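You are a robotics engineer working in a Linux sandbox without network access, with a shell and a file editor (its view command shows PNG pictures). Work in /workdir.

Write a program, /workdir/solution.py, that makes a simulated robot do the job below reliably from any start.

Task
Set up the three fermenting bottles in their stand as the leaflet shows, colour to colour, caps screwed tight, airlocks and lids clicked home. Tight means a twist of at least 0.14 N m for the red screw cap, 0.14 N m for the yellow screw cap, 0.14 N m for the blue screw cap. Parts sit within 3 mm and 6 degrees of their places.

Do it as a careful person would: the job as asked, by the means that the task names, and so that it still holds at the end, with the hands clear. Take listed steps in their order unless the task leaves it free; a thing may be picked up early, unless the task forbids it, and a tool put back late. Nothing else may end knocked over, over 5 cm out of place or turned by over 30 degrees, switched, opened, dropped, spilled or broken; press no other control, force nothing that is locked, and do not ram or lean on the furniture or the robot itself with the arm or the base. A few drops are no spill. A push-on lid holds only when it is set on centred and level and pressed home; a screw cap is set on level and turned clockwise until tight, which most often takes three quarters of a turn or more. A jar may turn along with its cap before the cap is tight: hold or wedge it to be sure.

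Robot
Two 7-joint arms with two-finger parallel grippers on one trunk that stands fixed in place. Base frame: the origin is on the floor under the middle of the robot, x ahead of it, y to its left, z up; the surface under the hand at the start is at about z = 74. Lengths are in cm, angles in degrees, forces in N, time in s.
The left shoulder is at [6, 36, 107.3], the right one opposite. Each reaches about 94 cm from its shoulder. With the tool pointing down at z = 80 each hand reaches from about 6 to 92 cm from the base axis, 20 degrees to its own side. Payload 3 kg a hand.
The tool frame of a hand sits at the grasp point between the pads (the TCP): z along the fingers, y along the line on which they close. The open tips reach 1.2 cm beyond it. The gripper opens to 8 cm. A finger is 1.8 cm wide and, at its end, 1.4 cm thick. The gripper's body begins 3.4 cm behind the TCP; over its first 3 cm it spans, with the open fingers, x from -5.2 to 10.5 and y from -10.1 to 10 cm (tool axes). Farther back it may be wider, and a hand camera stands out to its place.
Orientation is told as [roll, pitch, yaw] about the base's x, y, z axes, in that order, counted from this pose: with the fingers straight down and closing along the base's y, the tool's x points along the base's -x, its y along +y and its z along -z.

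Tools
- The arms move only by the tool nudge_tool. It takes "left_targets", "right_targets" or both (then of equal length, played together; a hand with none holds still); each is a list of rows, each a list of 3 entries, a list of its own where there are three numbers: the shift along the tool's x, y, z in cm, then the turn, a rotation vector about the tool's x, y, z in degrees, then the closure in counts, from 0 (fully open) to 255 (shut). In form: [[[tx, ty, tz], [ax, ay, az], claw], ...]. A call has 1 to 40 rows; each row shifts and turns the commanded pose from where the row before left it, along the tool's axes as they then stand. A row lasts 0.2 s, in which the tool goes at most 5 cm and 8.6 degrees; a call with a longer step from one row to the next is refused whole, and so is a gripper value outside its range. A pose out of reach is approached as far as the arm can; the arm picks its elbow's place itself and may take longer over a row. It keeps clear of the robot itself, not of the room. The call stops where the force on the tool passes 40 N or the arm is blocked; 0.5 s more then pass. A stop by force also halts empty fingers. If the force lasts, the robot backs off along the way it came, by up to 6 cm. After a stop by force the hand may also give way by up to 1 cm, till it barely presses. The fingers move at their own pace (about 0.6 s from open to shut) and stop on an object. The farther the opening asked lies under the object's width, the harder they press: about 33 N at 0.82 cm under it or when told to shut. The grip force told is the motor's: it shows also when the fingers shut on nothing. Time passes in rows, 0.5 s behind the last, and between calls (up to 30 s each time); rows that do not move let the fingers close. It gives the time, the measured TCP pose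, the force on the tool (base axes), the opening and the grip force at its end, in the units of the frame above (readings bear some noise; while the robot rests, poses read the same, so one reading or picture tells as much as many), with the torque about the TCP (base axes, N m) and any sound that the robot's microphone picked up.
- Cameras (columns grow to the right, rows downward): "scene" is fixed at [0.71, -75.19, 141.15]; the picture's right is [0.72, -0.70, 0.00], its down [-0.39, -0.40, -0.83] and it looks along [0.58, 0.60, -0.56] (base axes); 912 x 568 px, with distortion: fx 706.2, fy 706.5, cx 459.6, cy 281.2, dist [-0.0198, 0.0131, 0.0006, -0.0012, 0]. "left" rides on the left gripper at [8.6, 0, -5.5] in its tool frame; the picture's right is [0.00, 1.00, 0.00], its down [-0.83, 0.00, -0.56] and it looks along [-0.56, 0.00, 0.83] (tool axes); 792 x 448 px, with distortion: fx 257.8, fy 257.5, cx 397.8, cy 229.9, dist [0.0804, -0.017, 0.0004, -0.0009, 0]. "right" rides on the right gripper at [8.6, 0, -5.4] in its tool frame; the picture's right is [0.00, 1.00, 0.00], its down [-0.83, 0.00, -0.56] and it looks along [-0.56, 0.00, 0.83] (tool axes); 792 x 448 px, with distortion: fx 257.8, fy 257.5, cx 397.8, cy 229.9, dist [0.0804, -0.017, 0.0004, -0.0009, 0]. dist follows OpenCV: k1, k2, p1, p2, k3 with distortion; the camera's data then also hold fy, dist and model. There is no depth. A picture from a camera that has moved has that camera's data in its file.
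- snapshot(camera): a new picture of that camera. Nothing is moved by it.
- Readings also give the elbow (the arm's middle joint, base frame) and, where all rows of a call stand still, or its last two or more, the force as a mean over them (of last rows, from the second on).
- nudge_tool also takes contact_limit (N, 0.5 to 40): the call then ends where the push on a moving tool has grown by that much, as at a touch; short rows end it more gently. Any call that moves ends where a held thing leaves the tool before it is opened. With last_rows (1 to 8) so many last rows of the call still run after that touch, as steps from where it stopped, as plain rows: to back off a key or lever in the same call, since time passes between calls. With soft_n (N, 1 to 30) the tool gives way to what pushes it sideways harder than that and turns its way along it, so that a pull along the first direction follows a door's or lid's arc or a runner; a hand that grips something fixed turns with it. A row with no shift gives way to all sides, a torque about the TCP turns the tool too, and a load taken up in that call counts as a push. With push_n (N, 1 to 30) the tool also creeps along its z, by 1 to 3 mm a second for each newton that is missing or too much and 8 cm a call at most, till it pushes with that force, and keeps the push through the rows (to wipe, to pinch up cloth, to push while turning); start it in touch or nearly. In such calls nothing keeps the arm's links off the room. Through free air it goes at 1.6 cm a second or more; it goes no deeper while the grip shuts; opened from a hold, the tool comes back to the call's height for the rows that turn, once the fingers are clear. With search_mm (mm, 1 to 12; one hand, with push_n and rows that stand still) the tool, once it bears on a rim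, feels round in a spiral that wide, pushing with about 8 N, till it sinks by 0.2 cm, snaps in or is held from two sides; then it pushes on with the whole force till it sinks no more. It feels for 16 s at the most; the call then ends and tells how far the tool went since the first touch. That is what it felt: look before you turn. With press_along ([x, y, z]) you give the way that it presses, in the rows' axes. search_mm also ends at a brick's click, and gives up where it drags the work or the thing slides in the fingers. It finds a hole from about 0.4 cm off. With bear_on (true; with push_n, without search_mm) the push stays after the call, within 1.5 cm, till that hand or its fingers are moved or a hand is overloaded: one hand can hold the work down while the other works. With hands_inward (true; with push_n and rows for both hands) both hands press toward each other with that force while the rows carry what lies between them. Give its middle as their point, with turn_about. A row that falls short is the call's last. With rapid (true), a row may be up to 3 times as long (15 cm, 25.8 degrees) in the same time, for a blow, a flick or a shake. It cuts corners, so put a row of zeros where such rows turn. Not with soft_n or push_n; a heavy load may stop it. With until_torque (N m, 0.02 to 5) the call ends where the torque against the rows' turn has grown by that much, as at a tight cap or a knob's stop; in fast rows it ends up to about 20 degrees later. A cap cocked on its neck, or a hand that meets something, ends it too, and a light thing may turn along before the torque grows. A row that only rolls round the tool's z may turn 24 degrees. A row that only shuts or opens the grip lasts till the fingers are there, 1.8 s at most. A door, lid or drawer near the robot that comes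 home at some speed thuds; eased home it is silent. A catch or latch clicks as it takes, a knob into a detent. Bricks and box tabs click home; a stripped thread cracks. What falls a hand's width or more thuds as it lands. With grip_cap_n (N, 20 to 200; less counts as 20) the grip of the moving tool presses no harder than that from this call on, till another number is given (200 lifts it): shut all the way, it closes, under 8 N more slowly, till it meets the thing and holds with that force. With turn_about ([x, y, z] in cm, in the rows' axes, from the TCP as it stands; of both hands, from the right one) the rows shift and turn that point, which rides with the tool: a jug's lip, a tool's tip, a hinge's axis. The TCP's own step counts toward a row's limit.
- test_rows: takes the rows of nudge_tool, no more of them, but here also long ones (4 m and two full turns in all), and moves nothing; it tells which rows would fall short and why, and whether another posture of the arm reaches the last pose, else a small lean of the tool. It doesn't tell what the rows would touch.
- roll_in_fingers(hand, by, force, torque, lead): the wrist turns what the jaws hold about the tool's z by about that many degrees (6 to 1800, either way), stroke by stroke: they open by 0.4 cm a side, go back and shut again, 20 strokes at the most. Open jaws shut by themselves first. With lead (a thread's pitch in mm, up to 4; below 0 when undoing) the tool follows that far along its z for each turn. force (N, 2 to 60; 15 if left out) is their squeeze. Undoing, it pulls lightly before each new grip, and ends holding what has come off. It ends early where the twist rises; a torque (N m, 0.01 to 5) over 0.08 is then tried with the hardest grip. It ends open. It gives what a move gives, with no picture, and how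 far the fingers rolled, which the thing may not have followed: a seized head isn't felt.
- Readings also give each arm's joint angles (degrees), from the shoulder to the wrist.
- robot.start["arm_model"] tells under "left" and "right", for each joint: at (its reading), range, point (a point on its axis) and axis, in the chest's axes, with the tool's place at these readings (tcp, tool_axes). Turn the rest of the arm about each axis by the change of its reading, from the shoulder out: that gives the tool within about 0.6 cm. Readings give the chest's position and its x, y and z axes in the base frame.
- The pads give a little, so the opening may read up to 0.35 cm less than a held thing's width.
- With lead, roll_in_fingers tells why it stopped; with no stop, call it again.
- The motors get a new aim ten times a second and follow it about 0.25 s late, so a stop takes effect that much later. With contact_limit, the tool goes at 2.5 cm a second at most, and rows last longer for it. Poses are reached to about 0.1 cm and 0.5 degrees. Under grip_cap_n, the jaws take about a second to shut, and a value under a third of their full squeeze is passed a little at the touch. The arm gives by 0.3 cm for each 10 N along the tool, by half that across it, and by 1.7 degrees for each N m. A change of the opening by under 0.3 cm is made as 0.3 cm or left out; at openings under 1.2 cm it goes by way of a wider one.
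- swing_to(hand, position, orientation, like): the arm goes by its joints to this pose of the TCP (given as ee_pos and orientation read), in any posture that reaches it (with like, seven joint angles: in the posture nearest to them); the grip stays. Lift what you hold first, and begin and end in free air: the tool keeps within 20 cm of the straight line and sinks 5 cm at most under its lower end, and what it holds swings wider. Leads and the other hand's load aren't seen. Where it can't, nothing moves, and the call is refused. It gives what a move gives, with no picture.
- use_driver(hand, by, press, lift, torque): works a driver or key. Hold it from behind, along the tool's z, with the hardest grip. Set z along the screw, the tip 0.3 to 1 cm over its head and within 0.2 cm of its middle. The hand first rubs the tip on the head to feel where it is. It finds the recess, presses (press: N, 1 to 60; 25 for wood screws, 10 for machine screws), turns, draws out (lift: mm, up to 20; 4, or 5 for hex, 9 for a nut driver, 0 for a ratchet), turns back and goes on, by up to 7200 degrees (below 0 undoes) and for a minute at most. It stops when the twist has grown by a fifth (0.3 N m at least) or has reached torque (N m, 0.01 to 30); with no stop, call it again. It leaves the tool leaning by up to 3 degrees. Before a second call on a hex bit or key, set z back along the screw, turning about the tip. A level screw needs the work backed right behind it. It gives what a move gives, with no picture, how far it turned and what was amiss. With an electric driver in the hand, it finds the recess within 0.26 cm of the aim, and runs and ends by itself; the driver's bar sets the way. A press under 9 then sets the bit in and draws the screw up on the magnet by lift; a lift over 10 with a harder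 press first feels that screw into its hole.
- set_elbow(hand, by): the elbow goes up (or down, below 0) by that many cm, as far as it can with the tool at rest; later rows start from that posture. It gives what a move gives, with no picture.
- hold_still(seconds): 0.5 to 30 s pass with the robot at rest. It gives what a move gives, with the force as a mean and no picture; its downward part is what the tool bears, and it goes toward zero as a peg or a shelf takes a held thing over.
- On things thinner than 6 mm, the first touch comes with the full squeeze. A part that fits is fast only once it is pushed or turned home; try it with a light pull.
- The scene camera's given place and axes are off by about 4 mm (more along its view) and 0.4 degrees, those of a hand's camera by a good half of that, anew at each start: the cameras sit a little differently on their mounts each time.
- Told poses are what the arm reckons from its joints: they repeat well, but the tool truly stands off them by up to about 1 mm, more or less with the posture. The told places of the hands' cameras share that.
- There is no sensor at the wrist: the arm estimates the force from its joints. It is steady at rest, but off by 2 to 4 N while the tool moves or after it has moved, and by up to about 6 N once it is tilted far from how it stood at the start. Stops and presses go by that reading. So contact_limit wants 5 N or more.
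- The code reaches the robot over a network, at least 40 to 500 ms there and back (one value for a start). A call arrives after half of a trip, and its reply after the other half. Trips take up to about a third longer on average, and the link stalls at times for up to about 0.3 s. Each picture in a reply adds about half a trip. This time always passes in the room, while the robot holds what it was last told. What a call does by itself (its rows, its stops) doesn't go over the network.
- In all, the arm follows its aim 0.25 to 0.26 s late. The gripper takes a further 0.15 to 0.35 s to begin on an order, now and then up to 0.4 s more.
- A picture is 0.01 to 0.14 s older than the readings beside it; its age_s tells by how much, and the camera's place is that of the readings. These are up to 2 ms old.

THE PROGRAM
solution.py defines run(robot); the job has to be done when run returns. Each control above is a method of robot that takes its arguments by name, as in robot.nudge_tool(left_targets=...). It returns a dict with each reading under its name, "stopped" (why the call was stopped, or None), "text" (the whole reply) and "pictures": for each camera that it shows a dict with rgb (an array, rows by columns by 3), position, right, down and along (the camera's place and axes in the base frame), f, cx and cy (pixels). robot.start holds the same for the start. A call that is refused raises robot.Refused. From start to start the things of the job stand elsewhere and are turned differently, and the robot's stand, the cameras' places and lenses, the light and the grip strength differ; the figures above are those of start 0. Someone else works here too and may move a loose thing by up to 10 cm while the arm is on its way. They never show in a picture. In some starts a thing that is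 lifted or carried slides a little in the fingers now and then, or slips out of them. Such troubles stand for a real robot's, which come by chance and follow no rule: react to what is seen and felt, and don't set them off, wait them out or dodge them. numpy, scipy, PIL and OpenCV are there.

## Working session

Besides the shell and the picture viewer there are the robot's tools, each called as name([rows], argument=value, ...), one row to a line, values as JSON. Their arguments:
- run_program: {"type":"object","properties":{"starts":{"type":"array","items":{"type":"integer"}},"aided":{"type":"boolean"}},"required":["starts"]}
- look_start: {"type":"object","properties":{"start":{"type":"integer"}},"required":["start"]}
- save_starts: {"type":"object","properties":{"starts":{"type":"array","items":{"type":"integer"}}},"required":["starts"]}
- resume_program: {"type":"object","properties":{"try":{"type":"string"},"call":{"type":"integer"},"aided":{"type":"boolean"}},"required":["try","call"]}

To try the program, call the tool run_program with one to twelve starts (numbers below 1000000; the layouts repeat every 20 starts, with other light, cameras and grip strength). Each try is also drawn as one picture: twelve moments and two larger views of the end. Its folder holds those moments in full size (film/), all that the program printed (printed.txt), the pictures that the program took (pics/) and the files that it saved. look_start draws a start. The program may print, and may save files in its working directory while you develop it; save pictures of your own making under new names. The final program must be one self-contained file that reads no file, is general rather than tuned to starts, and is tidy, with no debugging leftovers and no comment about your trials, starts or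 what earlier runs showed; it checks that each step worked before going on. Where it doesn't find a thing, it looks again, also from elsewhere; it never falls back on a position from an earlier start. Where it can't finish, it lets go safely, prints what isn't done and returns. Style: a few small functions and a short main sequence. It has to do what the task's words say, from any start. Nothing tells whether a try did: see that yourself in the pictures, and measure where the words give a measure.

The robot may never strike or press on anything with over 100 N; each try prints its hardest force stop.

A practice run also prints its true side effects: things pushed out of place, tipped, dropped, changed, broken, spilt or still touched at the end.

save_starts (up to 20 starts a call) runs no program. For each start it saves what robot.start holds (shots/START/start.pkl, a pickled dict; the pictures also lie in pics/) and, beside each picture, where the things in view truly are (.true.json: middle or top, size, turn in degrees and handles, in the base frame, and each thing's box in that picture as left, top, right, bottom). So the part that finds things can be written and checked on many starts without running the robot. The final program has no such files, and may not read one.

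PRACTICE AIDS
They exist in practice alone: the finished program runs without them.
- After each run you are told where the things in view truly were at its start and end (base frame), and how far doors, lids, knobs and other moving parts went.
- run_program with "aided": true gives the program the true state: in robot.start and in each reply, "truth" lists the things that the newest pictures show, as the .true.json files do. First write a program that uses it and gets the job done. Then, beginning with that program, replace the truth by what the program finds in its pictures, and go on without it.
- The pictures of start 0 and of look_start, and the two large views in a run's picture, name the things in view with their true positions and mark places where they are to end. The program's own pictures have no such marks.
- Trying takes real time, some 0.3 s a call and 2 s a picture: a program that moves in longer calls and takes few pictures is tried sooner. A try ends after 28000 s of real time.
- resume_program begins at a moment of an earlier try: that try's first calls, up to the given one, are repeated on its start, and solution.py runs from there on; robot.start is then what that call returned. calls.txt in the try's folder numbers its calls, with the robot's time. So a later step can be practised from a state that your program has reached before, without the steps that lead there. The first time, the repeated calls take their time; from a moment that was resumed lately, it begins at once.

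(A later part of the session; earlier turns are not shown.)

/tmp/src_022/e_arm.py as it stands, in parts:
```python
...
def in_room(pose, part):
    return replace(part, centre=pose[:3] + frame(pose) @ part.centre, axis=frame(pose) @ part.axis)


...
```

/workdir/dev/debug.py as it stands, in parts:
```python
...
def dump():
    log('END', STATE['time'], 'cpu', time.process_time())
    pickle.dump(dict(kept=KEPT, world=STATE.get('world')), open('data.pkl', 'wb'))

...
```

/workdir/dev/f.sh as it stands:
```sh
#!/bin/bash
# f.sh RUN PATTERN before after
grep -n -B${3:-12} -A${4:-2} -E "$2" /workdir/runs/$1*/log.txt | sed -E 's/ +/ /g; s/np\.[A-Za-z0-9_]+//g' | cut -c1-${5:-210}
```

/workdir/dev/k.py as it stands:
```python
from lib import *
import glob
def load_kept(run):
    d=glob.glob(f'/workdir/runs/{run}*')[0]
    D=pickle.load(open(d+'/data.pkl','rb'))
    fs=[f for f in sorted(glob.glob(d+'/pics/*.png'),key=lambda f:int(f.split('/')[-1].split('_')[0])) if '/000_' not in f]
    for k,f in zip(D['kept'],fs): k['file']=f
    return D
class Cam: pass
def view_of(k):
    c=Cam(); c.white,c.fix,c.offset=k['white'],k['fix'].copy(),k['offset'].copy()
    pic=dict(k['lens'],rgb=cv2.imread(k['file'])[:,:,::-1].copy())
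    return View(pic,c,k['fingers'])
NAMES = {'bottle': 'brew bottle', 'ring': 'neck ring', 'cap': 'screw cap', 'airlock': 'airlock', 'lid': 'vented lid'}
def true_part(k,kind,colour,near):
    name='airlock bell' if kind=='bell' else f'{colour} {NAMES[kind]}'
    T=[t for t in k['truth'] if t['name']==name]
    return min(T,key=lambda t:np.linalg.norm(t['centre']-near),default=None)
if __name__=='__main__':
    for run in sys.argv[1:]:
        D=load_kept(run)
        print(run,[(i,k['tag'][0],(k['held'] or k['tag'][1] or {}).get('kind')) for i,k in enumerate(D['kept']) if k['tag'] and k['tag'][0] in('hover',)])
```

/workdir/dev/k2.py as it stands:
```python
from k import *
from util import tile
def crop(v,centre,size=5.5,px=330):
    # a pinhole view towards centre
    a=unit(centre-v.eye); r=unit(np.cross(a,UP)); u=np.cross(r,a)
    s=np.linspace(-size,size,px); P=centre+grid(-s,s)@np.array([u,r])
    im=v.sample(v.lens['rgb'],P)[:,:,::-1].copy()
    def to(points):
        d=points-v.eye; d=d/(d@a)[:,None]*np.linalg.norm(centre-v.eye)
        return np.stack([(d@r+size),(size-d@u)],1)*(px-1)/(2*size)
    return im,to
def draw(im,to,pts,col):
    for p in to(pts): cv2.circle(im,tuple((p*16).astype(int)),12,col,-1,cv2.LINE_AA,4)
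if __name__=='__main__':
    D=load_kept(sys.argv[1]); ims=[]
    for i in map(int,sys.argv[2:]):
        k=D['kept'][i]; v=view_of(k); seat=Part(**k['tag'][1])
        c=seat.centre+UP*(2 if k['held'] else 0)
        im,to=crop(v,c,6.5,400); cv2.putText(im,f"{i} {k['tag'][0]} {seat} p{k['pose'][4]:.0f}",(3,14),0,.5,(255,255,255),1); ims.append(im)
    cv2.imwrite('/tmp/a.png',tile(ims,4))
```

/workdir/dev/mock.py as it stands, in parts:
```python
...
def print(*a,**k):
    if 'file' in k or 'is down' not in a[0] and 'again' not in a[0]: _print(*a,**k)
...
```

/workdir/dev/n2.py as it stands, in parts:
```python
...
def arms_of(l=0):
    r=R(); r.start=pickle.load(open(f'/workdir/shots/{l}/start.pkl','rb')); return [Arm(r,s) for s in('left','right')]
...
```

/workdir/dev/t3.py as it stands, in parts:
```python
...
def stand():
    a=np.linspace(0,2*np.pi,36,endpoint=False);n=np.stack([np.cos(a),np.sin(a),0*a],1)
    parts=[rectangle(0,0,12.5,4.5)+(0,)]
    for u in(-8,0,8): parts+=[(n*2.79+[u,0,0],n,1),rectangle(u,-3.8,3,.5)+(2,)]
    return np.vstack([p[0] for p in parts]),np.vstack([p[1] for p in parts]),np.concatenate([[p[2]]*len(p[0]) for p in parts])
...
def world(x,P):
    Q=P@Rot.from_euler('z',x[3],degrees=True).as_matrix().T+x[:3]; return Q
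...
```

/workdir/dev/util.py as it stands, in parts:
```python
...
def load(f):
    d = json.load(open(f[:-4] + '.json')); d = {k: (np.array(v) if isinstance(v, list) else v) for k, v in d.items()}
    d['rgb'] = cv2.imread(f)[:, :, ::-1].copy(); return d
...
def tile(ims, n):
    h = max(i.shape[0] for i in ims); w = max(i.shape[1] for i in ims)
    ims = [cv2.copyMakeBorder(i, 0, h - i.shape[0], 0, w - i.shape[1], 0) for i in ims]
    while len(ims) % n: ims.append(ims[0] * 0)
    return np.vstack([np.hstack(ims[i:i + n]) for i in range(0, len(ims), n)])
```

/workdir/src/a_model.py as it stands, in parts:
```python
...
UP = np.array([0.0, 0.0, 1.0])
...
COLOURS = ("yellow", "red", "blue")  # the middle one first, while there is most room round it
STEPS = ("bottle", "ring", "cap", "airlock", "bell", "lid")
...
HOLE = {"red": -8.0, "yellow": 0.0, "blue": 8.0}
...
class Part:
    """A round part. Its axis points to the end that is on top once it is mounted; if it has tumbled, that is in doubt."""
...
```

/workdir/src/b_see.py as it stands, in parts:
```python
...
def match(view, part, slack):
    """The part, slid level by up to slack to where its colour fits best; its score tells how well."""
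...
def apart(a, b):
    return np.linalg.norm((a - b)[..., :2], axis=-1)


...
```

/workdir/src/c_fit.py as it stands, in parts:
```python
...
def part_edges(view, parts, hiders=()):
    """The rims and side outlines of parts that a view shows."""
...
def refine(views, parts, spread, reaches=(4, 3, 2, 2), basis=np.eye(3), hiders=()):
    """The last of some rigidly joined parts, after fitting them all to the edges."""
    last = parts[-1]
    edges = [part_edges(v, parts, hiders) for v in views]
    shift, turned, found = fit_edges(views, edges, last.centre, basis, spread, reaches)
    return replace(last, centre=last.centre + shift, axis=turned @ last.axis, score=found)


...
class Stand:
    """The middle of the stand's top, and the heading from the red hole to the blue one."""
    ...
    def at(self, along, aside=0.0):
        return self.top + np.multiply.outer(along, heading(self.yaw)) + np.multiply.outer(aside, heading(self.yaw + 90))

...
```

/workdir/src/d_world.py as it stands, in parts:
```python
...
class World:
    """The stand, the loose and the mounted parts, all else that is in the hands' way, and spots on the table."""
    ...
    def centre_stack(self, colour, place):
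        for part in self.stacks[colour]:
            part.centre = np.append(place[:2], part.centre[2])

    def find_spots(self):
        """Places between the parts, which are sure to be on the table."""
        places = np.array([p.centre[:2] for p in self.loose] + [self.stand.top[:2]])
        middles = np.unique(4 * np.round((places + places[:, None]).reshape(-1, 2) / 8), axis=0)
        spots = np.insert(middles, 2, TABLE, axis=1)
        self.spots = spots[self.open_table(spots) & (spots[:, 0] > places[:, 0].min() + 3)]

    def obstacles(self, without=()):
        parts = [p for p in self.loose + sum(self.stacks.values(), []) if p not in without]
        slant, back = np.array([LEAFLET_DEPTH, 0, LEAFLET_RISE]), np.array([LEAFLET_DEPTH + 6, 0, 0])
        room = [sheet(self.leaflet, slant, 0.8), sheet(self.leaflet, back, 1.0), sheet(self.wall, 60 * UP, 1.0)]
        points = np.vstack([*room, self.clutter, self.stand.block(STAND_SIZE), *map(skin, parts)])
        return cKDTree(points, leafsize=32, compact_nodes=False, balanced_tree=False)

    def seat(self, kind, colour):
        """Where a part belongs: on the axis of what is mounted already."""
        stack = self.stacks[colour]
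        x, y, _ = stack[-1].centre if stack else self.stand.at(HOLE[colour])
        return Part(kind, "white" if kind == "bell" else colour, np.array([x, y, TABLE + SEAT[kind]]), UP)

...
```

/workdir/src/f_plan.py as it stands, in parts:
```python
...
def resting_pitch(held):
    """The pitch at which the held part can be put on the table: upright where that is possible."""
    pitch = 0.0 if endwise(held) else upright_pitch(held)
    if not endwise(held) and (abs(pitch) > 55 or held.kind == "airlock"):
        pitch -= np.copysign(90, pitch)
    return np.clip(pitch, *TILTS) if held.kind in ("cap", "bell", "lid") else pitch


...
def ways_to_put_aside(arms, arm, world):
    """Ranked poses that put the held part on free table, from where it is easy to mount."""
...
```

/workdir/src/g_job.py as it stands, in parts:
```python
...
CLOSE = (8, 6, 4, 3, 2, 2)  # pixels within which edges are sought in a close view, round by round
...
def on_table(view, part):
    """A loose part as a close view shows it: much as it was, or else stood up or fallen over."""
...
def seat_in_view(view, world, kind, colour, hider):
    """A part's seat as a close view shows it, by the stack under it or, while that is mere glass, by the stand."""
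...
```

```bash
cd /workdir/dev; export OMP_NUM_THREADS=1; grep -E "picture|FIT white" ../runs/028_start139/log.txt | grep -B1 "FIT white" | grep picture | tr '\n' ' '; python - <<'E'
from k2 import *
ims=[]
D=load_kept('028_start134'); K=D['kept']
for i in (23,24):
    v=view_of(K[i]); c=np.array([49.55,-11.4,81.3]); im,to=crop(v,c+UP*2,9,450); 
    if i==24: draw(im,to,part_edges(v,[Part('bottle','yellow',c,UP)])[0],(0,255,0))
    ims.append(im)
v=view_of(K[35]); ims.append(crop(v,np.array([39.4,-36,76.7]),10,450)[0])
D=load_kept('028_start139'); K=D['kept']
L=[i for i,k in enumerate(K) if k['tag'] and k['tag'][0]=='loose' and k['tag'][1]['kind']=='bell']; print(L)
for i in L[2:5]:
    v=view_of(K[i]); p=Part(**K[i]['tag'][1]); im,to=crop(v,p.centre,5,450); ims.append(im); print(match(v,p,1.5).score)
cv2.imwrite('/tmp/a.png',tile(ims,3))
E
```

```text
   picture 75    picture 78    picture 81    picture 92    picture 103    picture 114    picture 125    picture 136 [75, 78, 81, 92, 103, 114, 125, 136]
0.28491953015327454
0.22659960389137268
0.2287168800830841
```

View /tmp/a.png

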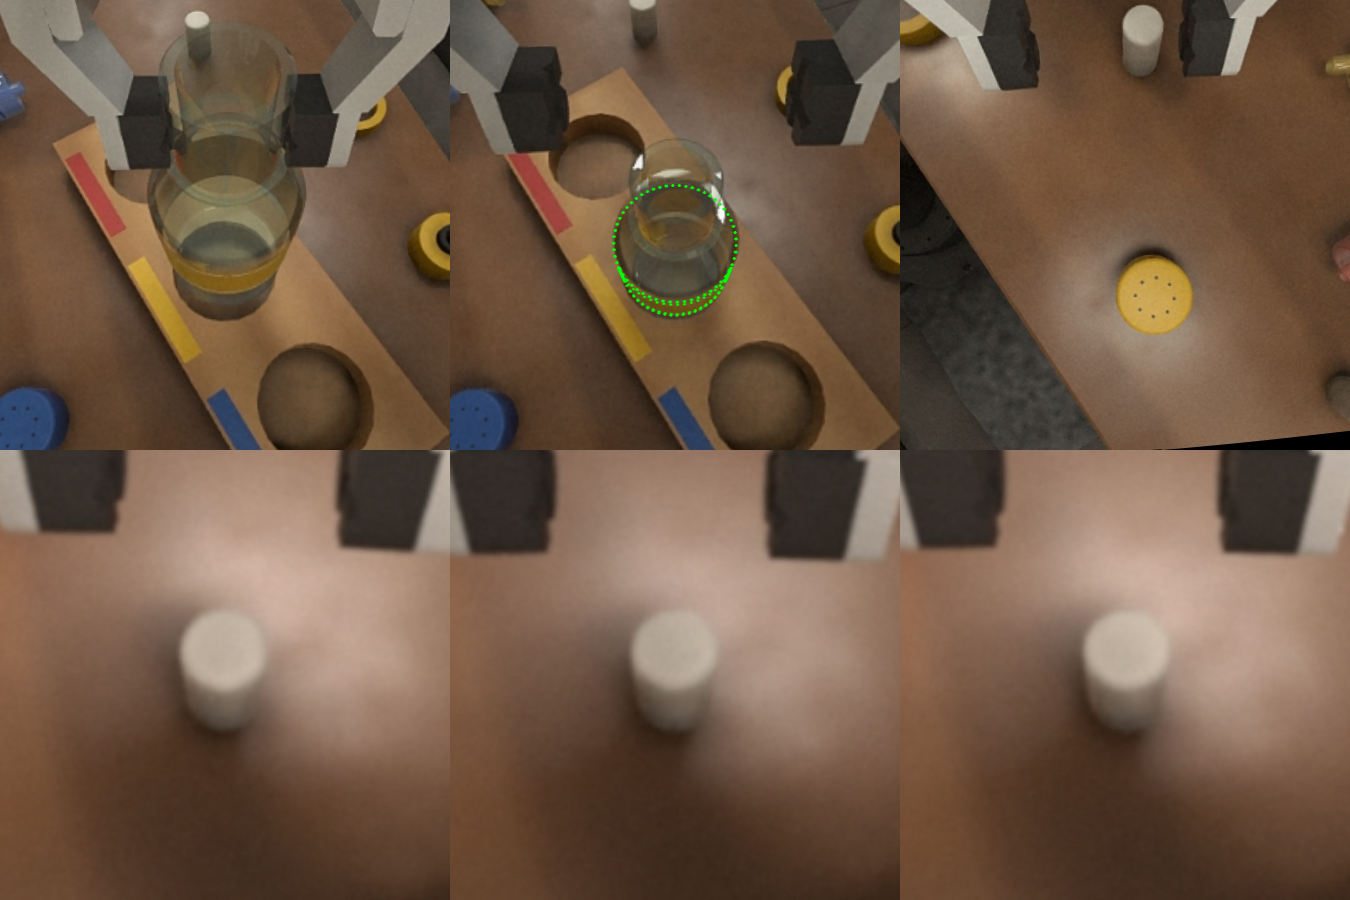

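```bash
cd /workdir/dev; export OMP_NUM_THREADS=1; python - <<'E'
from n2 import *
D=load_kept('028_start138'); W=D['world']; w=World(Stand(*W['stand']),W['leaflet'],W['wall'],W['clutter'])
w.loose=[Part(*p) for p in W['loose']]; w.find_spots()
for c,n in zip(COLOURS,(4,3,3)):
    for k in STEPS[:n]: w.stacks[c].append(w.seat(k,c))
w.loose=[p for p in w.loose if p.kind in('lid','bell') or str(p)=='blue airlock']
arms=arms_of(); arm=arms[1]; arm.held=Part(**D['kept'][59]['held'])
room = w.obstacles().query(w.spots + 2 * UP)[0].clip(max=8) - 0.03 * apart(w.spots, w.stand.top)
print(len(w.spots), w.spots[np.argsort(-room)[:14],:2].tolist())
print(ways_to_put_aside(arms,arm,w)[:3], resting_pitch(arm.held))
E
sed -n '590,600p' ../runs/028_start138/log.txt | cut -c1-150; grep -c test ../runs/028_start138/log.txt
```

```text
89 [[60.0, 28.0], [64.0, 28.0], [68.0, 28.0], [56.0, 32.0], [52.0, 32.0], [60.0, 32.0], [64.0, 32.0], [68.0, 32.0], [56.0, 36.0], [52.0, 36.0], [60.0, 36.0], [64.0, 36.0], [56.0, 40.0], [52.0, 40.0]]
[] 0.1004661433145344
   #486 821.8 r [ 75.54 -29.21  80.32   0.1    0.1   85.9 ] miss [-0.08 -0.07 -0.18] F [-0.5 -1.2  1.8] w 4.25  J [ -2  47   9  90 -10  44 -75]   
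   #487 825.0 r [ 75.54 -29.19  75.39   0.1    0.1   86.4 ] miss [-0.08 -0.05 -0.11] F [-0.2 -0.6  0.2] w 4.25 c J [ -2  53   9  87 -11  41 -75]   
   #488 826.5 r [ 75.54 -29.2   75.39   0.1    0.1   86.4 ] miss [-0.08 -0.06 -0.11] F [-0.2 -0.5  0.1] w 2.88  J [ -2  53   9  87 -11  41 -75]   
PICKED red airlock ? 
   #489 828.3 r [ 75.58 -29.2   81.41   0.1    0.1   86.4 ] miss [-0.04 -0.06 -0.09] F [-0.8 -0.7 -1.1] w 2.88  J [ -3  46  10  90 -10  45 -75]   ?
FAILED there is no room for the red airlock
   #490 829.5 l [ 32.    63.99 110.01  -0.1   -0.2    0.2 ] miss [ 0.   -0.01  0.  ] F [-1.3 -0.8 -2.1] w 7.13  J [-22 -33 -23 144 -13  67 -36]   
   #491 830.4 l [ 32.    63.99 110.01  -0.1   -0.2    0.2 ] miss [ 0.   -0.01  0.  ] F [-1.5 -0.8 -2.1] w 7.13  J [-22 -33 -23 144 -13  67 -36]   
   #492 832.2 r [ 75.58 -29.23  87.41   0.1    0.1   86.4 ] miss [-0.03 -0.07 -0.06] F [-1.1  1.1 -3. ] w 2.88  J [ -3  40  11  90  -9  50 -76]   ?
   picture 59
FAILED2 there is no room for the red airlock
0
```

```bash
cd /workdir/dev; export OMP_NUM_THREADS=1; cat > n13.py <<'E'
from n2 import *
# presence scores on the seat: the part that is there, and the next one that is not
def scores(view, world, kind, colour, expected):
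    seat = seat_in_view(view, world, kind, colour, world.seat(kind, colour))
    part, hiders = replace(seat, centre=seat.centre + expected * UP), world.stacks[colour] * (kind == "bell")
    fits = [refine([view], [part], [0.08, 0.08, 0.3, 1, 1, 1], reaches, hiders=hiders) for reaches in (CLOSE, CLOSE[3:])]
    fit = max(fits, key=lambda p: p.score)
    return round(fit.score,2), round(match(view, part, 0.3).score,2), round(fit.centre[2] - part.centre[2],2)
R={}
for d in sorted(glob.glob('/workdir/runs/028*'))[int(sys.argv[1])::2]:
    run=d.split('/')[-1]; D=load_kept(run); W=D['world']
    for i,k in enumerate(D['kept']):
        if not(k['tag'] and k['tag'][0] in('after','tight')): continue
        seat=Part(**k['tag'][1]); w=World(Stand(*W['stand'])); colour=min(COLOURS,key=lambda c:apart(w.stand.at(HOLE[c]),seat.centre)); n=STEPS.index(seat.kind)
        for kk in STEPS[:n]: w.stacks[colour].append(w.seat(kk,colour))
        w.centre_stack(colour,seat.centre); v=view_of(k); exp=0.42*(seat.kind=='cap' and k['tag'][0]=='after')
        try:
            R.setdefault((seat.kind,'there'),[]).append((*scores(v,w,seat.kind,colour,exp),run[-3:],i))
            if n<5 and not exp:
                w.stacks[colour].append(seat); R.setdefault((STEPS[n+1],'absent'),[]).append((*scores(v,w,STEPS[n+1],colour,0.42*(n==1)),run[-3:],i))
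        except Failed as e: print(run,i,e)
pickle.dump(R,open(f'/tmp/R{sys.argv[1]}.pkl','wb'))
E
(python n13.py 0 & python n13.py 1; wait); python - <<'E'
import pickle,numpy as np
A,B=(pickle.load(open(f'/tmp/R{i}.pkl','rb')) for i in (0,1))
for k in sorted(A):
    r=sorted(A[k]+B[k],key=lambda x:x[0]+x[1],reverse=k[1]=='absent'); f=lambda x:tuple(map(float,x[:3]))+x[3:]
    print(k,len(r),[f(x) for x in r[:4]],'dz',np.percentile([x[2] for x in r],[0,10,90,100]).round(2))
E
```

```text
('airlock', 'absent') 29 [(0.4, 0.29, 0.16, '135', 84), (0.37, 0.31, 0.09, '135', 94), (0.38, 0.3, 0.02, '141', 45), (0.37, 0.28, -0.04, '136', 66)] dz [-0.05 -0.02  0.17  0.21]
('airlock', 'there') 27 [(0.64, 0.71, 0.04, '139', 71), (0.63, 0.75, 0.02, '120', 77), (0.62, 0.76, 0.01, '147', 61), (0.65, 0.76, 0.03, '139', 68)] dz [0.   0.01 0.04 0.05]
('bell', 'absent') 27 [(0.65, 0.04, 0.23, '129', 64), (0.59, 0.07, 0.2, '147', 69), (0.53, 0.12, 0.1, '134', 122), (0.54, 0.09, -0.08, '135', 97)] dz [-0.27 -0.09  0.19  0.23]
('bell', 'there') 25 [(0.84, 0.61, -0.11, '139', 77), (0.93, 0.6, -0.08, '123', 85), (0.91, 0.66, -0.2, '120', 86), (0.96, 0.68, -0.11, '136', 91)] dz [-0.25 -0.2   0.02  0.13]
('bottle', 'there') 30 [(0.72, 0.45, 0.13, '136', 25), (0.73, 0.46, 0.06, '141', 25), (0.77, 0.43, 0.65, '134', 24), (0.81, 0.41, 0.1, '138', 24)] dz [-0.22 -0.12  0.12  0.65]
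('cap', 'absent') 29 [(0.47, 0.25, -0.02, '134', 97), (0.34, 0.36, -0.05, '139', 50), (0.46, 0.23, -0.03, '123', 39), (0.4, 0.28, 0.09, '138', 39)] dz [-0.26 -0.21  0.11  0.19]
('cap', 'there') 58 [(0.81, 0.71, 0.01, '139', 65), (0.78, 0.75, -0.06, '141', 53), (0.81, 0.73, -0.08, '123', 47), (0.83, 0.72, -0.05, '129', 47)] dz [-0.32 -0.1   0.02  0.16]
('lid', 'absent') 25 [(0.46, 0.28, 0.07, '135', 145), (0.5, 0.22, -0.05, '141', 75), (0.54, 0.16, 0.1, '134', 129), (0.56, 0.1, 0.15, '141', 72)] dz [-0.27 -0.21  0.15  0.17]
('lid', 'there') 25 [(0.59, 0.82, 0.14, '139', 149), (0.79, 0.82, -0.1, '134', 135), (0.8, 0.82, -0.13, '139', 152), (0.83, 0.82, -0.2, '136', 97)] dz [-0.25 -0.2  -0.07  0.14]
('ring', 'absent') 30 [(0.51, 0.04, 0.01, '134', 24), (0.47, 0.0, 0.11, '141', 28), (0.46, 0.0, 0.06, '135', 25), (0.46, 0.0, 0.02, '135', 28)] dz [-0.1  -0.04  0.22  0.5 ]
('ring', 'there') 29 [(0.82, 0.6, -0.12, '123', 36), (0.84, 0.6, -0.02, '139', 50), (0.89, 0.59, -0.09, '138', 36), (0.89, 0.61, -0.01, '136', 48)] dz [-0.12 -0.06  0.05  0.06]
```

```bash
cd /workdir; for s in 136 123; do dev/f.sh 028_start$s "FAILED " 7 0 200; grep -A1 -E "^LOOSE" runs/028_start$s/log.txt | grep -oE "\('(red ring|white bell)', \[[^]]*\]" | tr '\n' ' '; echo; done;  dev/f.sh 028_start139 "FAILED the yellow ring" 3 0 200; grep -oE "\('yellow ring', \[[^]]*\]" runs/028_start139/log.txt;  dev/f.sh 028_start135 "FAILED " 8 0 200; dev/f.sh 028_start120 "FAILED " 8 0 200
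```

```text
208- #205 363.1 l [42.4 42.75 98.87 0.1 27.7 0.2 ] miss [-0.17 -0.15 -0.13] F [ 1.3 0.8 -1.7] w 5.6 J [-25 -8 16 138 -2 77 -8] 
209- #206 366.7 l [42.4 42.81 81.59 0. 28.2 0.2 ] miss [-0.17 -0.09 -0.09] F [0.4 0.6 0.7] w 5.6 J [-23 15 14 142 -10 52 -1] 
210- picture 35
211-FIT red ring moved [-0. -0.08 -0. ] score 1.76 axis [0. 0. 1.] [0. 0. 1.] ?
212- #208 367.9 l [42.45 42.79 80.59 0. 28.2 0.2 ] miss [-0.12 -0.03 -0.09] F [-0.3 1. 1.9] w 5.6 J [-25 17 16 141 -11 51 0] 
213- #209 371.1 l [42.48 42.81 75.6 -0.1 28.2 0.2 ] miss [-0.09 -0.01 -0.08] F [-1. 0.3 -0.1] w 5.6 c J [-24 25 13 139 -15 45 3] 
214- #210 373.0 l [42.45 42.7 75.6 -0.1 28.2 -0.1 ] miss [-0.12 -0.12 -0.08] F [-1.9 0.3 -1. ] w 0.0 J [-24 25 13 140 -15 45 3] 
215:FAILED the fingers missed the red ring
('red ring', [42.2, 42.9, 74.5] ('white bell', [54.5, -20.4, 75.6] ('white bell', [42.7, -2.5, 75.6] ('white bell', [48.6, -26.9, 75.6] ('white bell', [54.6, -20.4, 75.6] ('white bell', [42.7, -2.5, 75.6] ('white bell', [48.7, -26.8, 75.6] ('red ring', [49.0, 44.4, 74.5] 
726- #614 1132.1 r [ 60.02 -36.39 103.99 0.3 12.3 -0.1 ] miss [ 0.02 -0.07 -0.01] F [ 0.1 -0.6 0.3] w 3.0 J [ 25 8 -26 112 4 73 -3] 
727- #615 1136.6 r [ 66.44 -36.24 83.12 0.2 12.3 0.2 ] miss [-0.08 0.08 -0.07] F [-0.5 -1.7 0.4] w 3.0 J [ 20 37 -22 104 16 55 -11] 
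728- picture 69
729-FIT white bell moved [0.03 0.17 0. ] score 1.86 axis [0. 0. 1.] [-0. -0. 1.] ?
730- #617 1137.9 r [ 66.46 -36.16 82.09 -0.2 12. 0.1 ] miss [-0.09 -0.01 -0.1 ] F [ 0.7 -2.2 -0.4] w 3.0 J [ 20 38 -22 104 16 54 -11] 
731- #618 1141.2 r [ 66.52 -36.16 77.25 -0.2 12. 0. ] miss [-0.03 -0.01 0.06] F [-1.9 -2.6 -0.3] w 3.0 c J [ 19 44 -21 102 19 50 -12] 
732- #619 1142.5 r [ 66.53 -36.16 77.26 -0.2 12. 0. ] miss [-0.02 -0.01 0.07] F [-1.9 -2.7 -0.3] w 0.0 J [ 19 44 -21 102 19 50 -12] 
733:FAILED the fingers missed the white bell
('white bell', [64.3, -24.7, 75.5] ('red ring', [50.6, 37.0, 74.5] ('white bell', [66.4, -36.3, 75.6] ('white bell', [69.0, -53.8, 75.6] ('white bell', [64.4, -24.7, 75.5] ('white bell', [69.7, -26.9, 75.6] 
154- #153 266.1 r [ 62.25 8.82 81.47 0.4 12. 110.1 ] miss [ 0.02 -0.09 -0.09] F [-1.2 1.4 0.8] w 5.59 J [ 19 57 32 76 -43 64 -48] 
155- picture 31
156-FIT yellow ring moved [0.87 2.24 0. ] score 0.18 axis [0. 0. 1.] [-0. -0. 1.] ?
157:FAILED the yellow ring is not where it was
('yellow ring', [62.3, 8.7, 74.5]
('yellow ring', [67.6, 13.8, 74.5]
234-SEAT 0.96 [-0.03 0.06 0.01]
235- #222 368.6 r [ 56.69 -3.82 89.49 0. -12.6 59.7 ] miss [ 0.07 -0.02 -0.02] F [-2.7 2.3 0.9] w 4.27 J [ 7 21 25 125 -6 25 -26] ?
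236- #223 369.9 r [ 56.69 -3.82 88.75 0. -12.5 59.7 ] miss [ 0.07 -0.02 3.14] F [-1.8 2.6 0.8] w 4.25 c J [ 7 22 24 125 -6 24 -26] stopped in row 4 (right hand): the force on the tool changed by as mu
237- #224 370.9 r [ 56.68 -3.79 88.65 0. -12.5 59.7 ] miss [0.06 0.01 3.04] F [-1. -1.1 1.8] w 4.25 c J [ 7 22 24 124 -6 24 -26] stopped in row 2 (right hand): the force on the tool changed by as much
238- #225 371.9 r [ 56.66 -3.83 90.92 0. -12.5 59.7 ] miss [ 0.04 -0.03 0.01] F [-1.2 1.2 1.7] w 4.25 J [ 6 20 26 125 -4 27 -27] ?
239-HOVER red ring ? seat ?
240- picture 39
241-HELD 0.49 [ 0.11 -0.01 -0.39] 0.1 ?
242:FAILED the red ring has shifted too far in the fingers
--
348- #323 545.2 l [ 32. 64.05 109.92 0. 0. 0. ] miss [ 0.03 0.09 -0.05] F [ 1.4 -1.6 -0.7] w 4.85 J [-43 -31 -4 145 -2 66 -46] 
349- #325 554.1 l [ 60.04 28.08 98.88 0.2 0. -50. ] miss [ 0.04 0.02 -0.12] F [ 1.3 -0.1 0.6] w 4.85 J [-13 6 22 125 -3 50 -40] 
350- #326 558.9 l [ 77.6 28.04 81.48 0.1 0. -50. ] miss [-0.01 -0.02 -0.07] F [ 0.4 -0.8 0.3] w 4.85 J [ -7 50 17 83 -17 49 -34] 
351- picture 57
352-FIT yellow cap moved [ 0.61 0.43 -0. ] score 1.84 axis [0. 0. 1.] [-0. -0. 1.] ?
353- #328 560.0 l [ 78.19 28.56 80.46 0.1 0. -50. ] miss [-0.03 0.07 -0.09] F [-0.8 -1.5 -0.1] w 4.85 J [ -7 52 16 81 -17 49 -35] 
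354- picture 58
355-FIT yellow cap moved [ 2.69 -0.41 0.7 ] score 0.29 axis [-0. -0. 1.] [-0.15 0.99 0. ] ?
356:FAILED the yellow cap is not where it was
--
391-CONTRAST 0.4
392-LOOSE [('red lid', [64.1, 12.0, 75.0], , (1.21)), ('blue lid', [42.9, -10.6, 75.0], , (1.19)), ('blue airlock', [63.9, -42.3, 75.5], , (1.16)), ('yellow lid', [67.6, -30.9, 75.0], , (1.13)), ('yel
393-SHIFT yellow cap [83.94 31.49 75.85] left [ 83.74 31.49 76.34 0. -12. 0. ] 0.8603020703512753
394- #362 633.6 l [ 32.06 63.98 110.16 0.3 0. 0.1 ] miss [ 0.02 -0. 0.11] F [ 0.3 -0.9 -0.6] w 4.85 J [-58 -31 9 144 5 66 -52] 
395- #364 641.7 l [ 59.95 31.37 104.03 0.2 -12.3 0.1 ] miss [-0.05 -0.12 0.03] F [-0.2 -0.6 -1.2] w 4.85 J [-48 -8 52 132 7 40 0] 
396- #365 647.7 l [ 83.7 31.34 82.29 0.2 -12.1 0. ] miss [-0.04 -0.15 -0.05] F [ 2.2 -0.6 0.5] w 4.85 J [-19 59 31 75 -39 44 23] 
397- picture 69
398-FIT yellow cap moved [ 0.57 0.45 -0.7 ] score 1.88 axis [1. 0. 0.] [-0. -0. 1.] ?
399:FAILED the yellow cap does not rest as it seemed to
--
843- #716 1270.5 r [ 31.97 -63.99 110. -0.1 0. 0.1 ] miss [0. 0. 0.] F [-0.3 1.1 0.4] w 7.32 J [-16 -35 -27 144 -16 68 -33] 
844- #718 1276.4 r [ 50.06 -42.34 99.08 0. 0.2 -10. ] miss [ 0.06 -0.05 0.08] F [-0.9 2.9 0. ] w 7.32 J [ -1 -11 -7 144 -2 47 3] 
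845- #719 1280.8 r [ 63.94 -42.33 81.64 0.1 0.2 -10. ] miss [-0.04 -0.04 0.14] F [-0.7 1.8 0.9] w 7.32 J [ -2 29 -5 119 4 32 1] 
846- picture 102
847-FIT blue airlock moved [-0.04 0.17 0. ] score 1.76 axis [-0.17 -0.98 0. ] [-0.22 -0.98 -0. ] ?
848- #721 1281.7 r [ 63.95 -42.24 80.55 0.1 0.1 -12.8 ] miss [ 0.01 -0.12 0.05] F [-2.7 -0.5 1. ] w 7.32 J [ -1 31 -5 119 5 30 3] 
849- #722 1284.2 r [ 63.9 -42.12 77.79 0.2 0.1 -12.7 ] miss [-0.04 0. 2.29] F [-0.4 0.9 1.1] w 7.32 c J [ -1 34 -4 118 6 28 3] stopped in row 9 (right hand): the force on the tool changed by as much a
850- #723 1285.2 r [ 63.9 -42.11 77.79 0.2 0.1 -12.7 ] miss [-0.04 0.01 2.29] F [-1.4 1. 2. ] w 7.32 c J [ -1 34 -4 118 6 28 3] stopped in row 2 (right hand): the force on the tool changed by as much 
851:FAILED something is in the way of the blue airlock
--
889- #758 1340.0 r [ 32.03 -64.03 110.04 0. 0.2 0.2 ] miss [ 0.05 -0.01 0.04] F [-1. 2.2 0.9] w 7.3 J [-28 -32 -17 144 -10 67 -39] 
890- #760 1347.5 r [ 60.03 -42.26 99.09 0.1 -0.2 167.4 ] miss [ 0.03 -0.04 0.09] F [-0.4 3.6 0.4] w 7.3 J [ 12 5 -19 125 2 50 -176] 
891- #761 1351.1 r [ 63.99 -42.25 81.49 0.1 -0.1 167.2 ] miss [ 0.03 -0.03 -0.01] F [0. 1.3 1.1] w 7.3 J [ 6 30 -12 119 11 32 -181] 
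892- picture 113
893-FIT blue airlock moved [-0.14 0.03 -0. ] score 1.59 axis [-0.22 -0.98 -0. ] [-0.24 -0.97 0. ] ?
894- #763 1352.0 r [ 63.83 -42.22 80.53 0.1 -0.2 166.4 ] miss [ 0.01 -0.03 0.03] F [-2.4 -0.3 1.4] w 7.3 J [ 6 31 -12 119 12 31 -181] 
895- #764 1354.5 r [ 63.82 -42.17 77.79 -0.2 -0.1 166.6 ] miss [0. 0.02 2.29] F [-1.2 -0.1 0.6] w 7.3 c J [ 6 35 -11 118 14 28 -182] stopped in row 9 (right hand): the force on the tool changed by as 
896- #765 1355.5 r [ 63.83 -42.15 77.78 -0.3 -0.1 166.6 ] miss [0.01 0.04 2.28] F [-1.9 1.7 3.2] w 7.32 c J [ 6 35 -11 118 14 28 -182] stopped in row 2 (right hand): the force on the tool changed by a
897:FAILED something is in the way of the blue airlock
--
933- #798 1420.1 r [ 31.98 -64. 110.01 0. 0. 0. ] miss [-0.03 -0.02 0.01] F [-2.2 1.3 0.7] w 0.0 J [-41 -31 -5 144 -3 66 -44] 
934- #800 1426.1 r [ 49.91 -42.74 98.91 0.1 45.9 80. ] miss [-0.09 0.04 -0.09] F [-0.2 1.7 0.3] w 0.0 J [-19 -2 26 138 -46 69 -46] 
935- #801 1430.7 r [ 67.13 -42.84 83.99 0.1 45.9 79.9 ] miss [-0.17 -0.06 -0.01] F [-1.3 1.7 1.8] w 0.0 J [-13 41 21 100 -61 74 -39] 
936- #802 1435.0 r [ 67.2 -42.79 78.08 0.1 45.9 80. ] miss [-0.1 -0.01 1.38] F [-0.8 2. 3.1] w 0.0 c J [-12 48 20 97 -64 72 -35] stopped in row 18 (right hand): the force on the tool changed by as muc
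937- #803 1436.2 r [ 67.24 -42.83 78.08 0.1 45.9 80. ] miss [-0.06 -0.05 1.38] F [0.3 0.9 2.7] w 0.0 c J [-12 48 20 97 -64 72 -35] stopped in row 2 (right hand): the force on the tool changed by as mu
938- #804 1437.2 r [ 67.26 -42.78 78.08 -0.1 45.9 79.9 ] miss [-0.04 0. 0.21] F [0.6 2.7 7.1] w 0.0 J [-12 48 20 97 -64 72 -35] 
939- #805 1441.4 r [ 60.32 -42.79 78.37 -0.1 46. 79.9 ] miss [ 0.02 -0.01 0.5 ] F [-0.9 1.4 14.3] w 0.0 c J [-14 39 20 113 -65 67 -29] 
940- #806 1443.1 r [ 60.18 -42.86 83.82 0.1 45.8 80. ] miss [-0.12 -0.08 -0.05] F [0. 2. 0.7] w 0.0 J [-15 32 21 116 -61 69 -33] 
941:FAILED no hand could grasp the blue airlock
266- #254 450.9 l [ 48.1 -2.8 81.58 0.1 11.9 -79.9 ] miss [ 0.04 -0.1 0.02] F [-0.9 2.3 1.3] w 4.86 J [ 9 38 37 112 -38 53 -11] 
267- picture 41
268-FIT yellow cap moved [-0.03 0.11 -0. ] score 1.7 axis [0. 0. 1.] [0. 0. 1.] ?
269- #256 452.0 l [ 48.08 -2.71 80.61 0. 11.8 -79.9 ] miss [ 0.05 -0.13 0.05] F [-0.5 0.5 0. ] w 4.86 J [ 10 39 36 112 -38 52 -10] 
270- #257 455.2 l [ 48.05 -2.68 75.53 0. 11.8 -80. ] miss [ 0.02 -0.1 -0.03] F [ 0. -0.4 0.7] w 4.86 c J [ 13 45 32 110 -42 48 -8] 
271- #258 456.4 l [ 48.05 -2.67 75.53 0.1 11.8 -79.9 ] miss [ 0.02 -0.09 -0.03] F [ 0.3 -0.1 1. ] w 3.64 J [ 13 45 32 110 -42 48 -8] 
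272-PICKED yellow cap ? 
273- #259 458.0 l [ 48.09 -2.63 80.66 0.1 11.8 -79.9 ] miss [ 0.06 -0.05 -0.9 ] F [ 0.2 2. -0.2] w 0.0 J [ 9 39 36 112 -39 52 -10] stopped in row 6 (left hand): the held thing left the tool; the comma
274:FAILED the yellow cap slipped out of the fingers
```

```bash
cd /workdir/dev; export OMP_NUM_THREADS=1; sed -n '222,234p;838,843p;941,1010p' ../runs/028_start135/log.txt | grep -vE "^   #|CONTRAST|picture" | cut -c1-200; python - <<'E'
from k2 import *
ims=[]
D=load_kept('028_start135'); K=D['kept']; W=D['world']
for i in (102,113):
    v=view_of(K[i]); p=Part(**K[i]['tag'][1]); im,to=crop(v,p.centre,9,500); draw(im,to,part_edges(v,[on_table(v,p)])[0],(0,255,0)); ims.append(im)
v=view_of(K[5]); im,to=crop(v,p.centre,14,500); c=W['clutter']; draw(im,to,c[apart(c,p.centre)<14],(255,0,255)); ims.append(im)
for i in (37,38,39):
    v=view_of(K[i]); h=K[i]['held']; c=in_room(K[i]['pose'],Part(**h)) if h else Part(**K[i]['tag'][1]); im,to=crop(v,c.centre,6,500); draw(im,to,part_edges(v,[c])[0],(0,255,0)); ims.append(im)
cv2.imwrite('/tmp/a.png',tile(ims,3))
E
```

```text
HOVER red ring ? seat ?
HELD 0.6 [-0.04  0.02  0.04] -9.8 ?
SEAT 0.96 [-0.02  0.01 -0.01]
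HOVER red ring ? seat ?
HELD 0.63 [ 0.    0.01 -0.07] -2.5 ?
SEAT 0.96 [-0.03  0.06  0.01]
SHIFT blue airlock [ 63.98 -42.29  75.5 ] right [ 63.98 -42.29  75.5    0.     0.   -10.  ] 6.661854313051596
FAILED no hand could grasp the blue airlock
STAND Stand(top=array([ 57.29, -12.01,  77.  ]), yaw=np.float64(-85.91943569499635), score=0.6556877582564369) Stand(top=array([ 57.31, -11.79,  77.  ]), yaw=np.float64(-85.61776902752503), score=0.0)
LOOSE [('blue lid', [42.9, -10.6, 75.0], np.False_, np.float64(1.18)), ('red lid', [64.1, 12.0, 75.0], np.False_, np.float64(1.17)), ('yellow lid', [67.5, -30.8, 75.0], np.False_, np.float64(1.12)), (
FETCH blue airlock [ 60.62 -41.57  75.5 ] right [  60.49  -42.26   75.68    0.     28.   -100.  ] 2.67
FIT blue airlock moved [0.   0.01 0.  ] score 1.84 axis [-0.17 -0.98  0.  ] [-0.21 -0.98 -0.  ] ?
PICKED blue airlock ? 
HOVER blue airlock ? seat ?
HELD 0.83 [ 0.03 -0.    0.01] -1.7 ?
SEAT 0.66 [-0.06 -0.01  0.04]
IN blue airlock ? seat ?
AFTER   seat ?
SEAT 0.73 [-0.    0.11 -0.03]
SITS blue airlock 0.68 0.78 [0.   0.   0.04] ?
```

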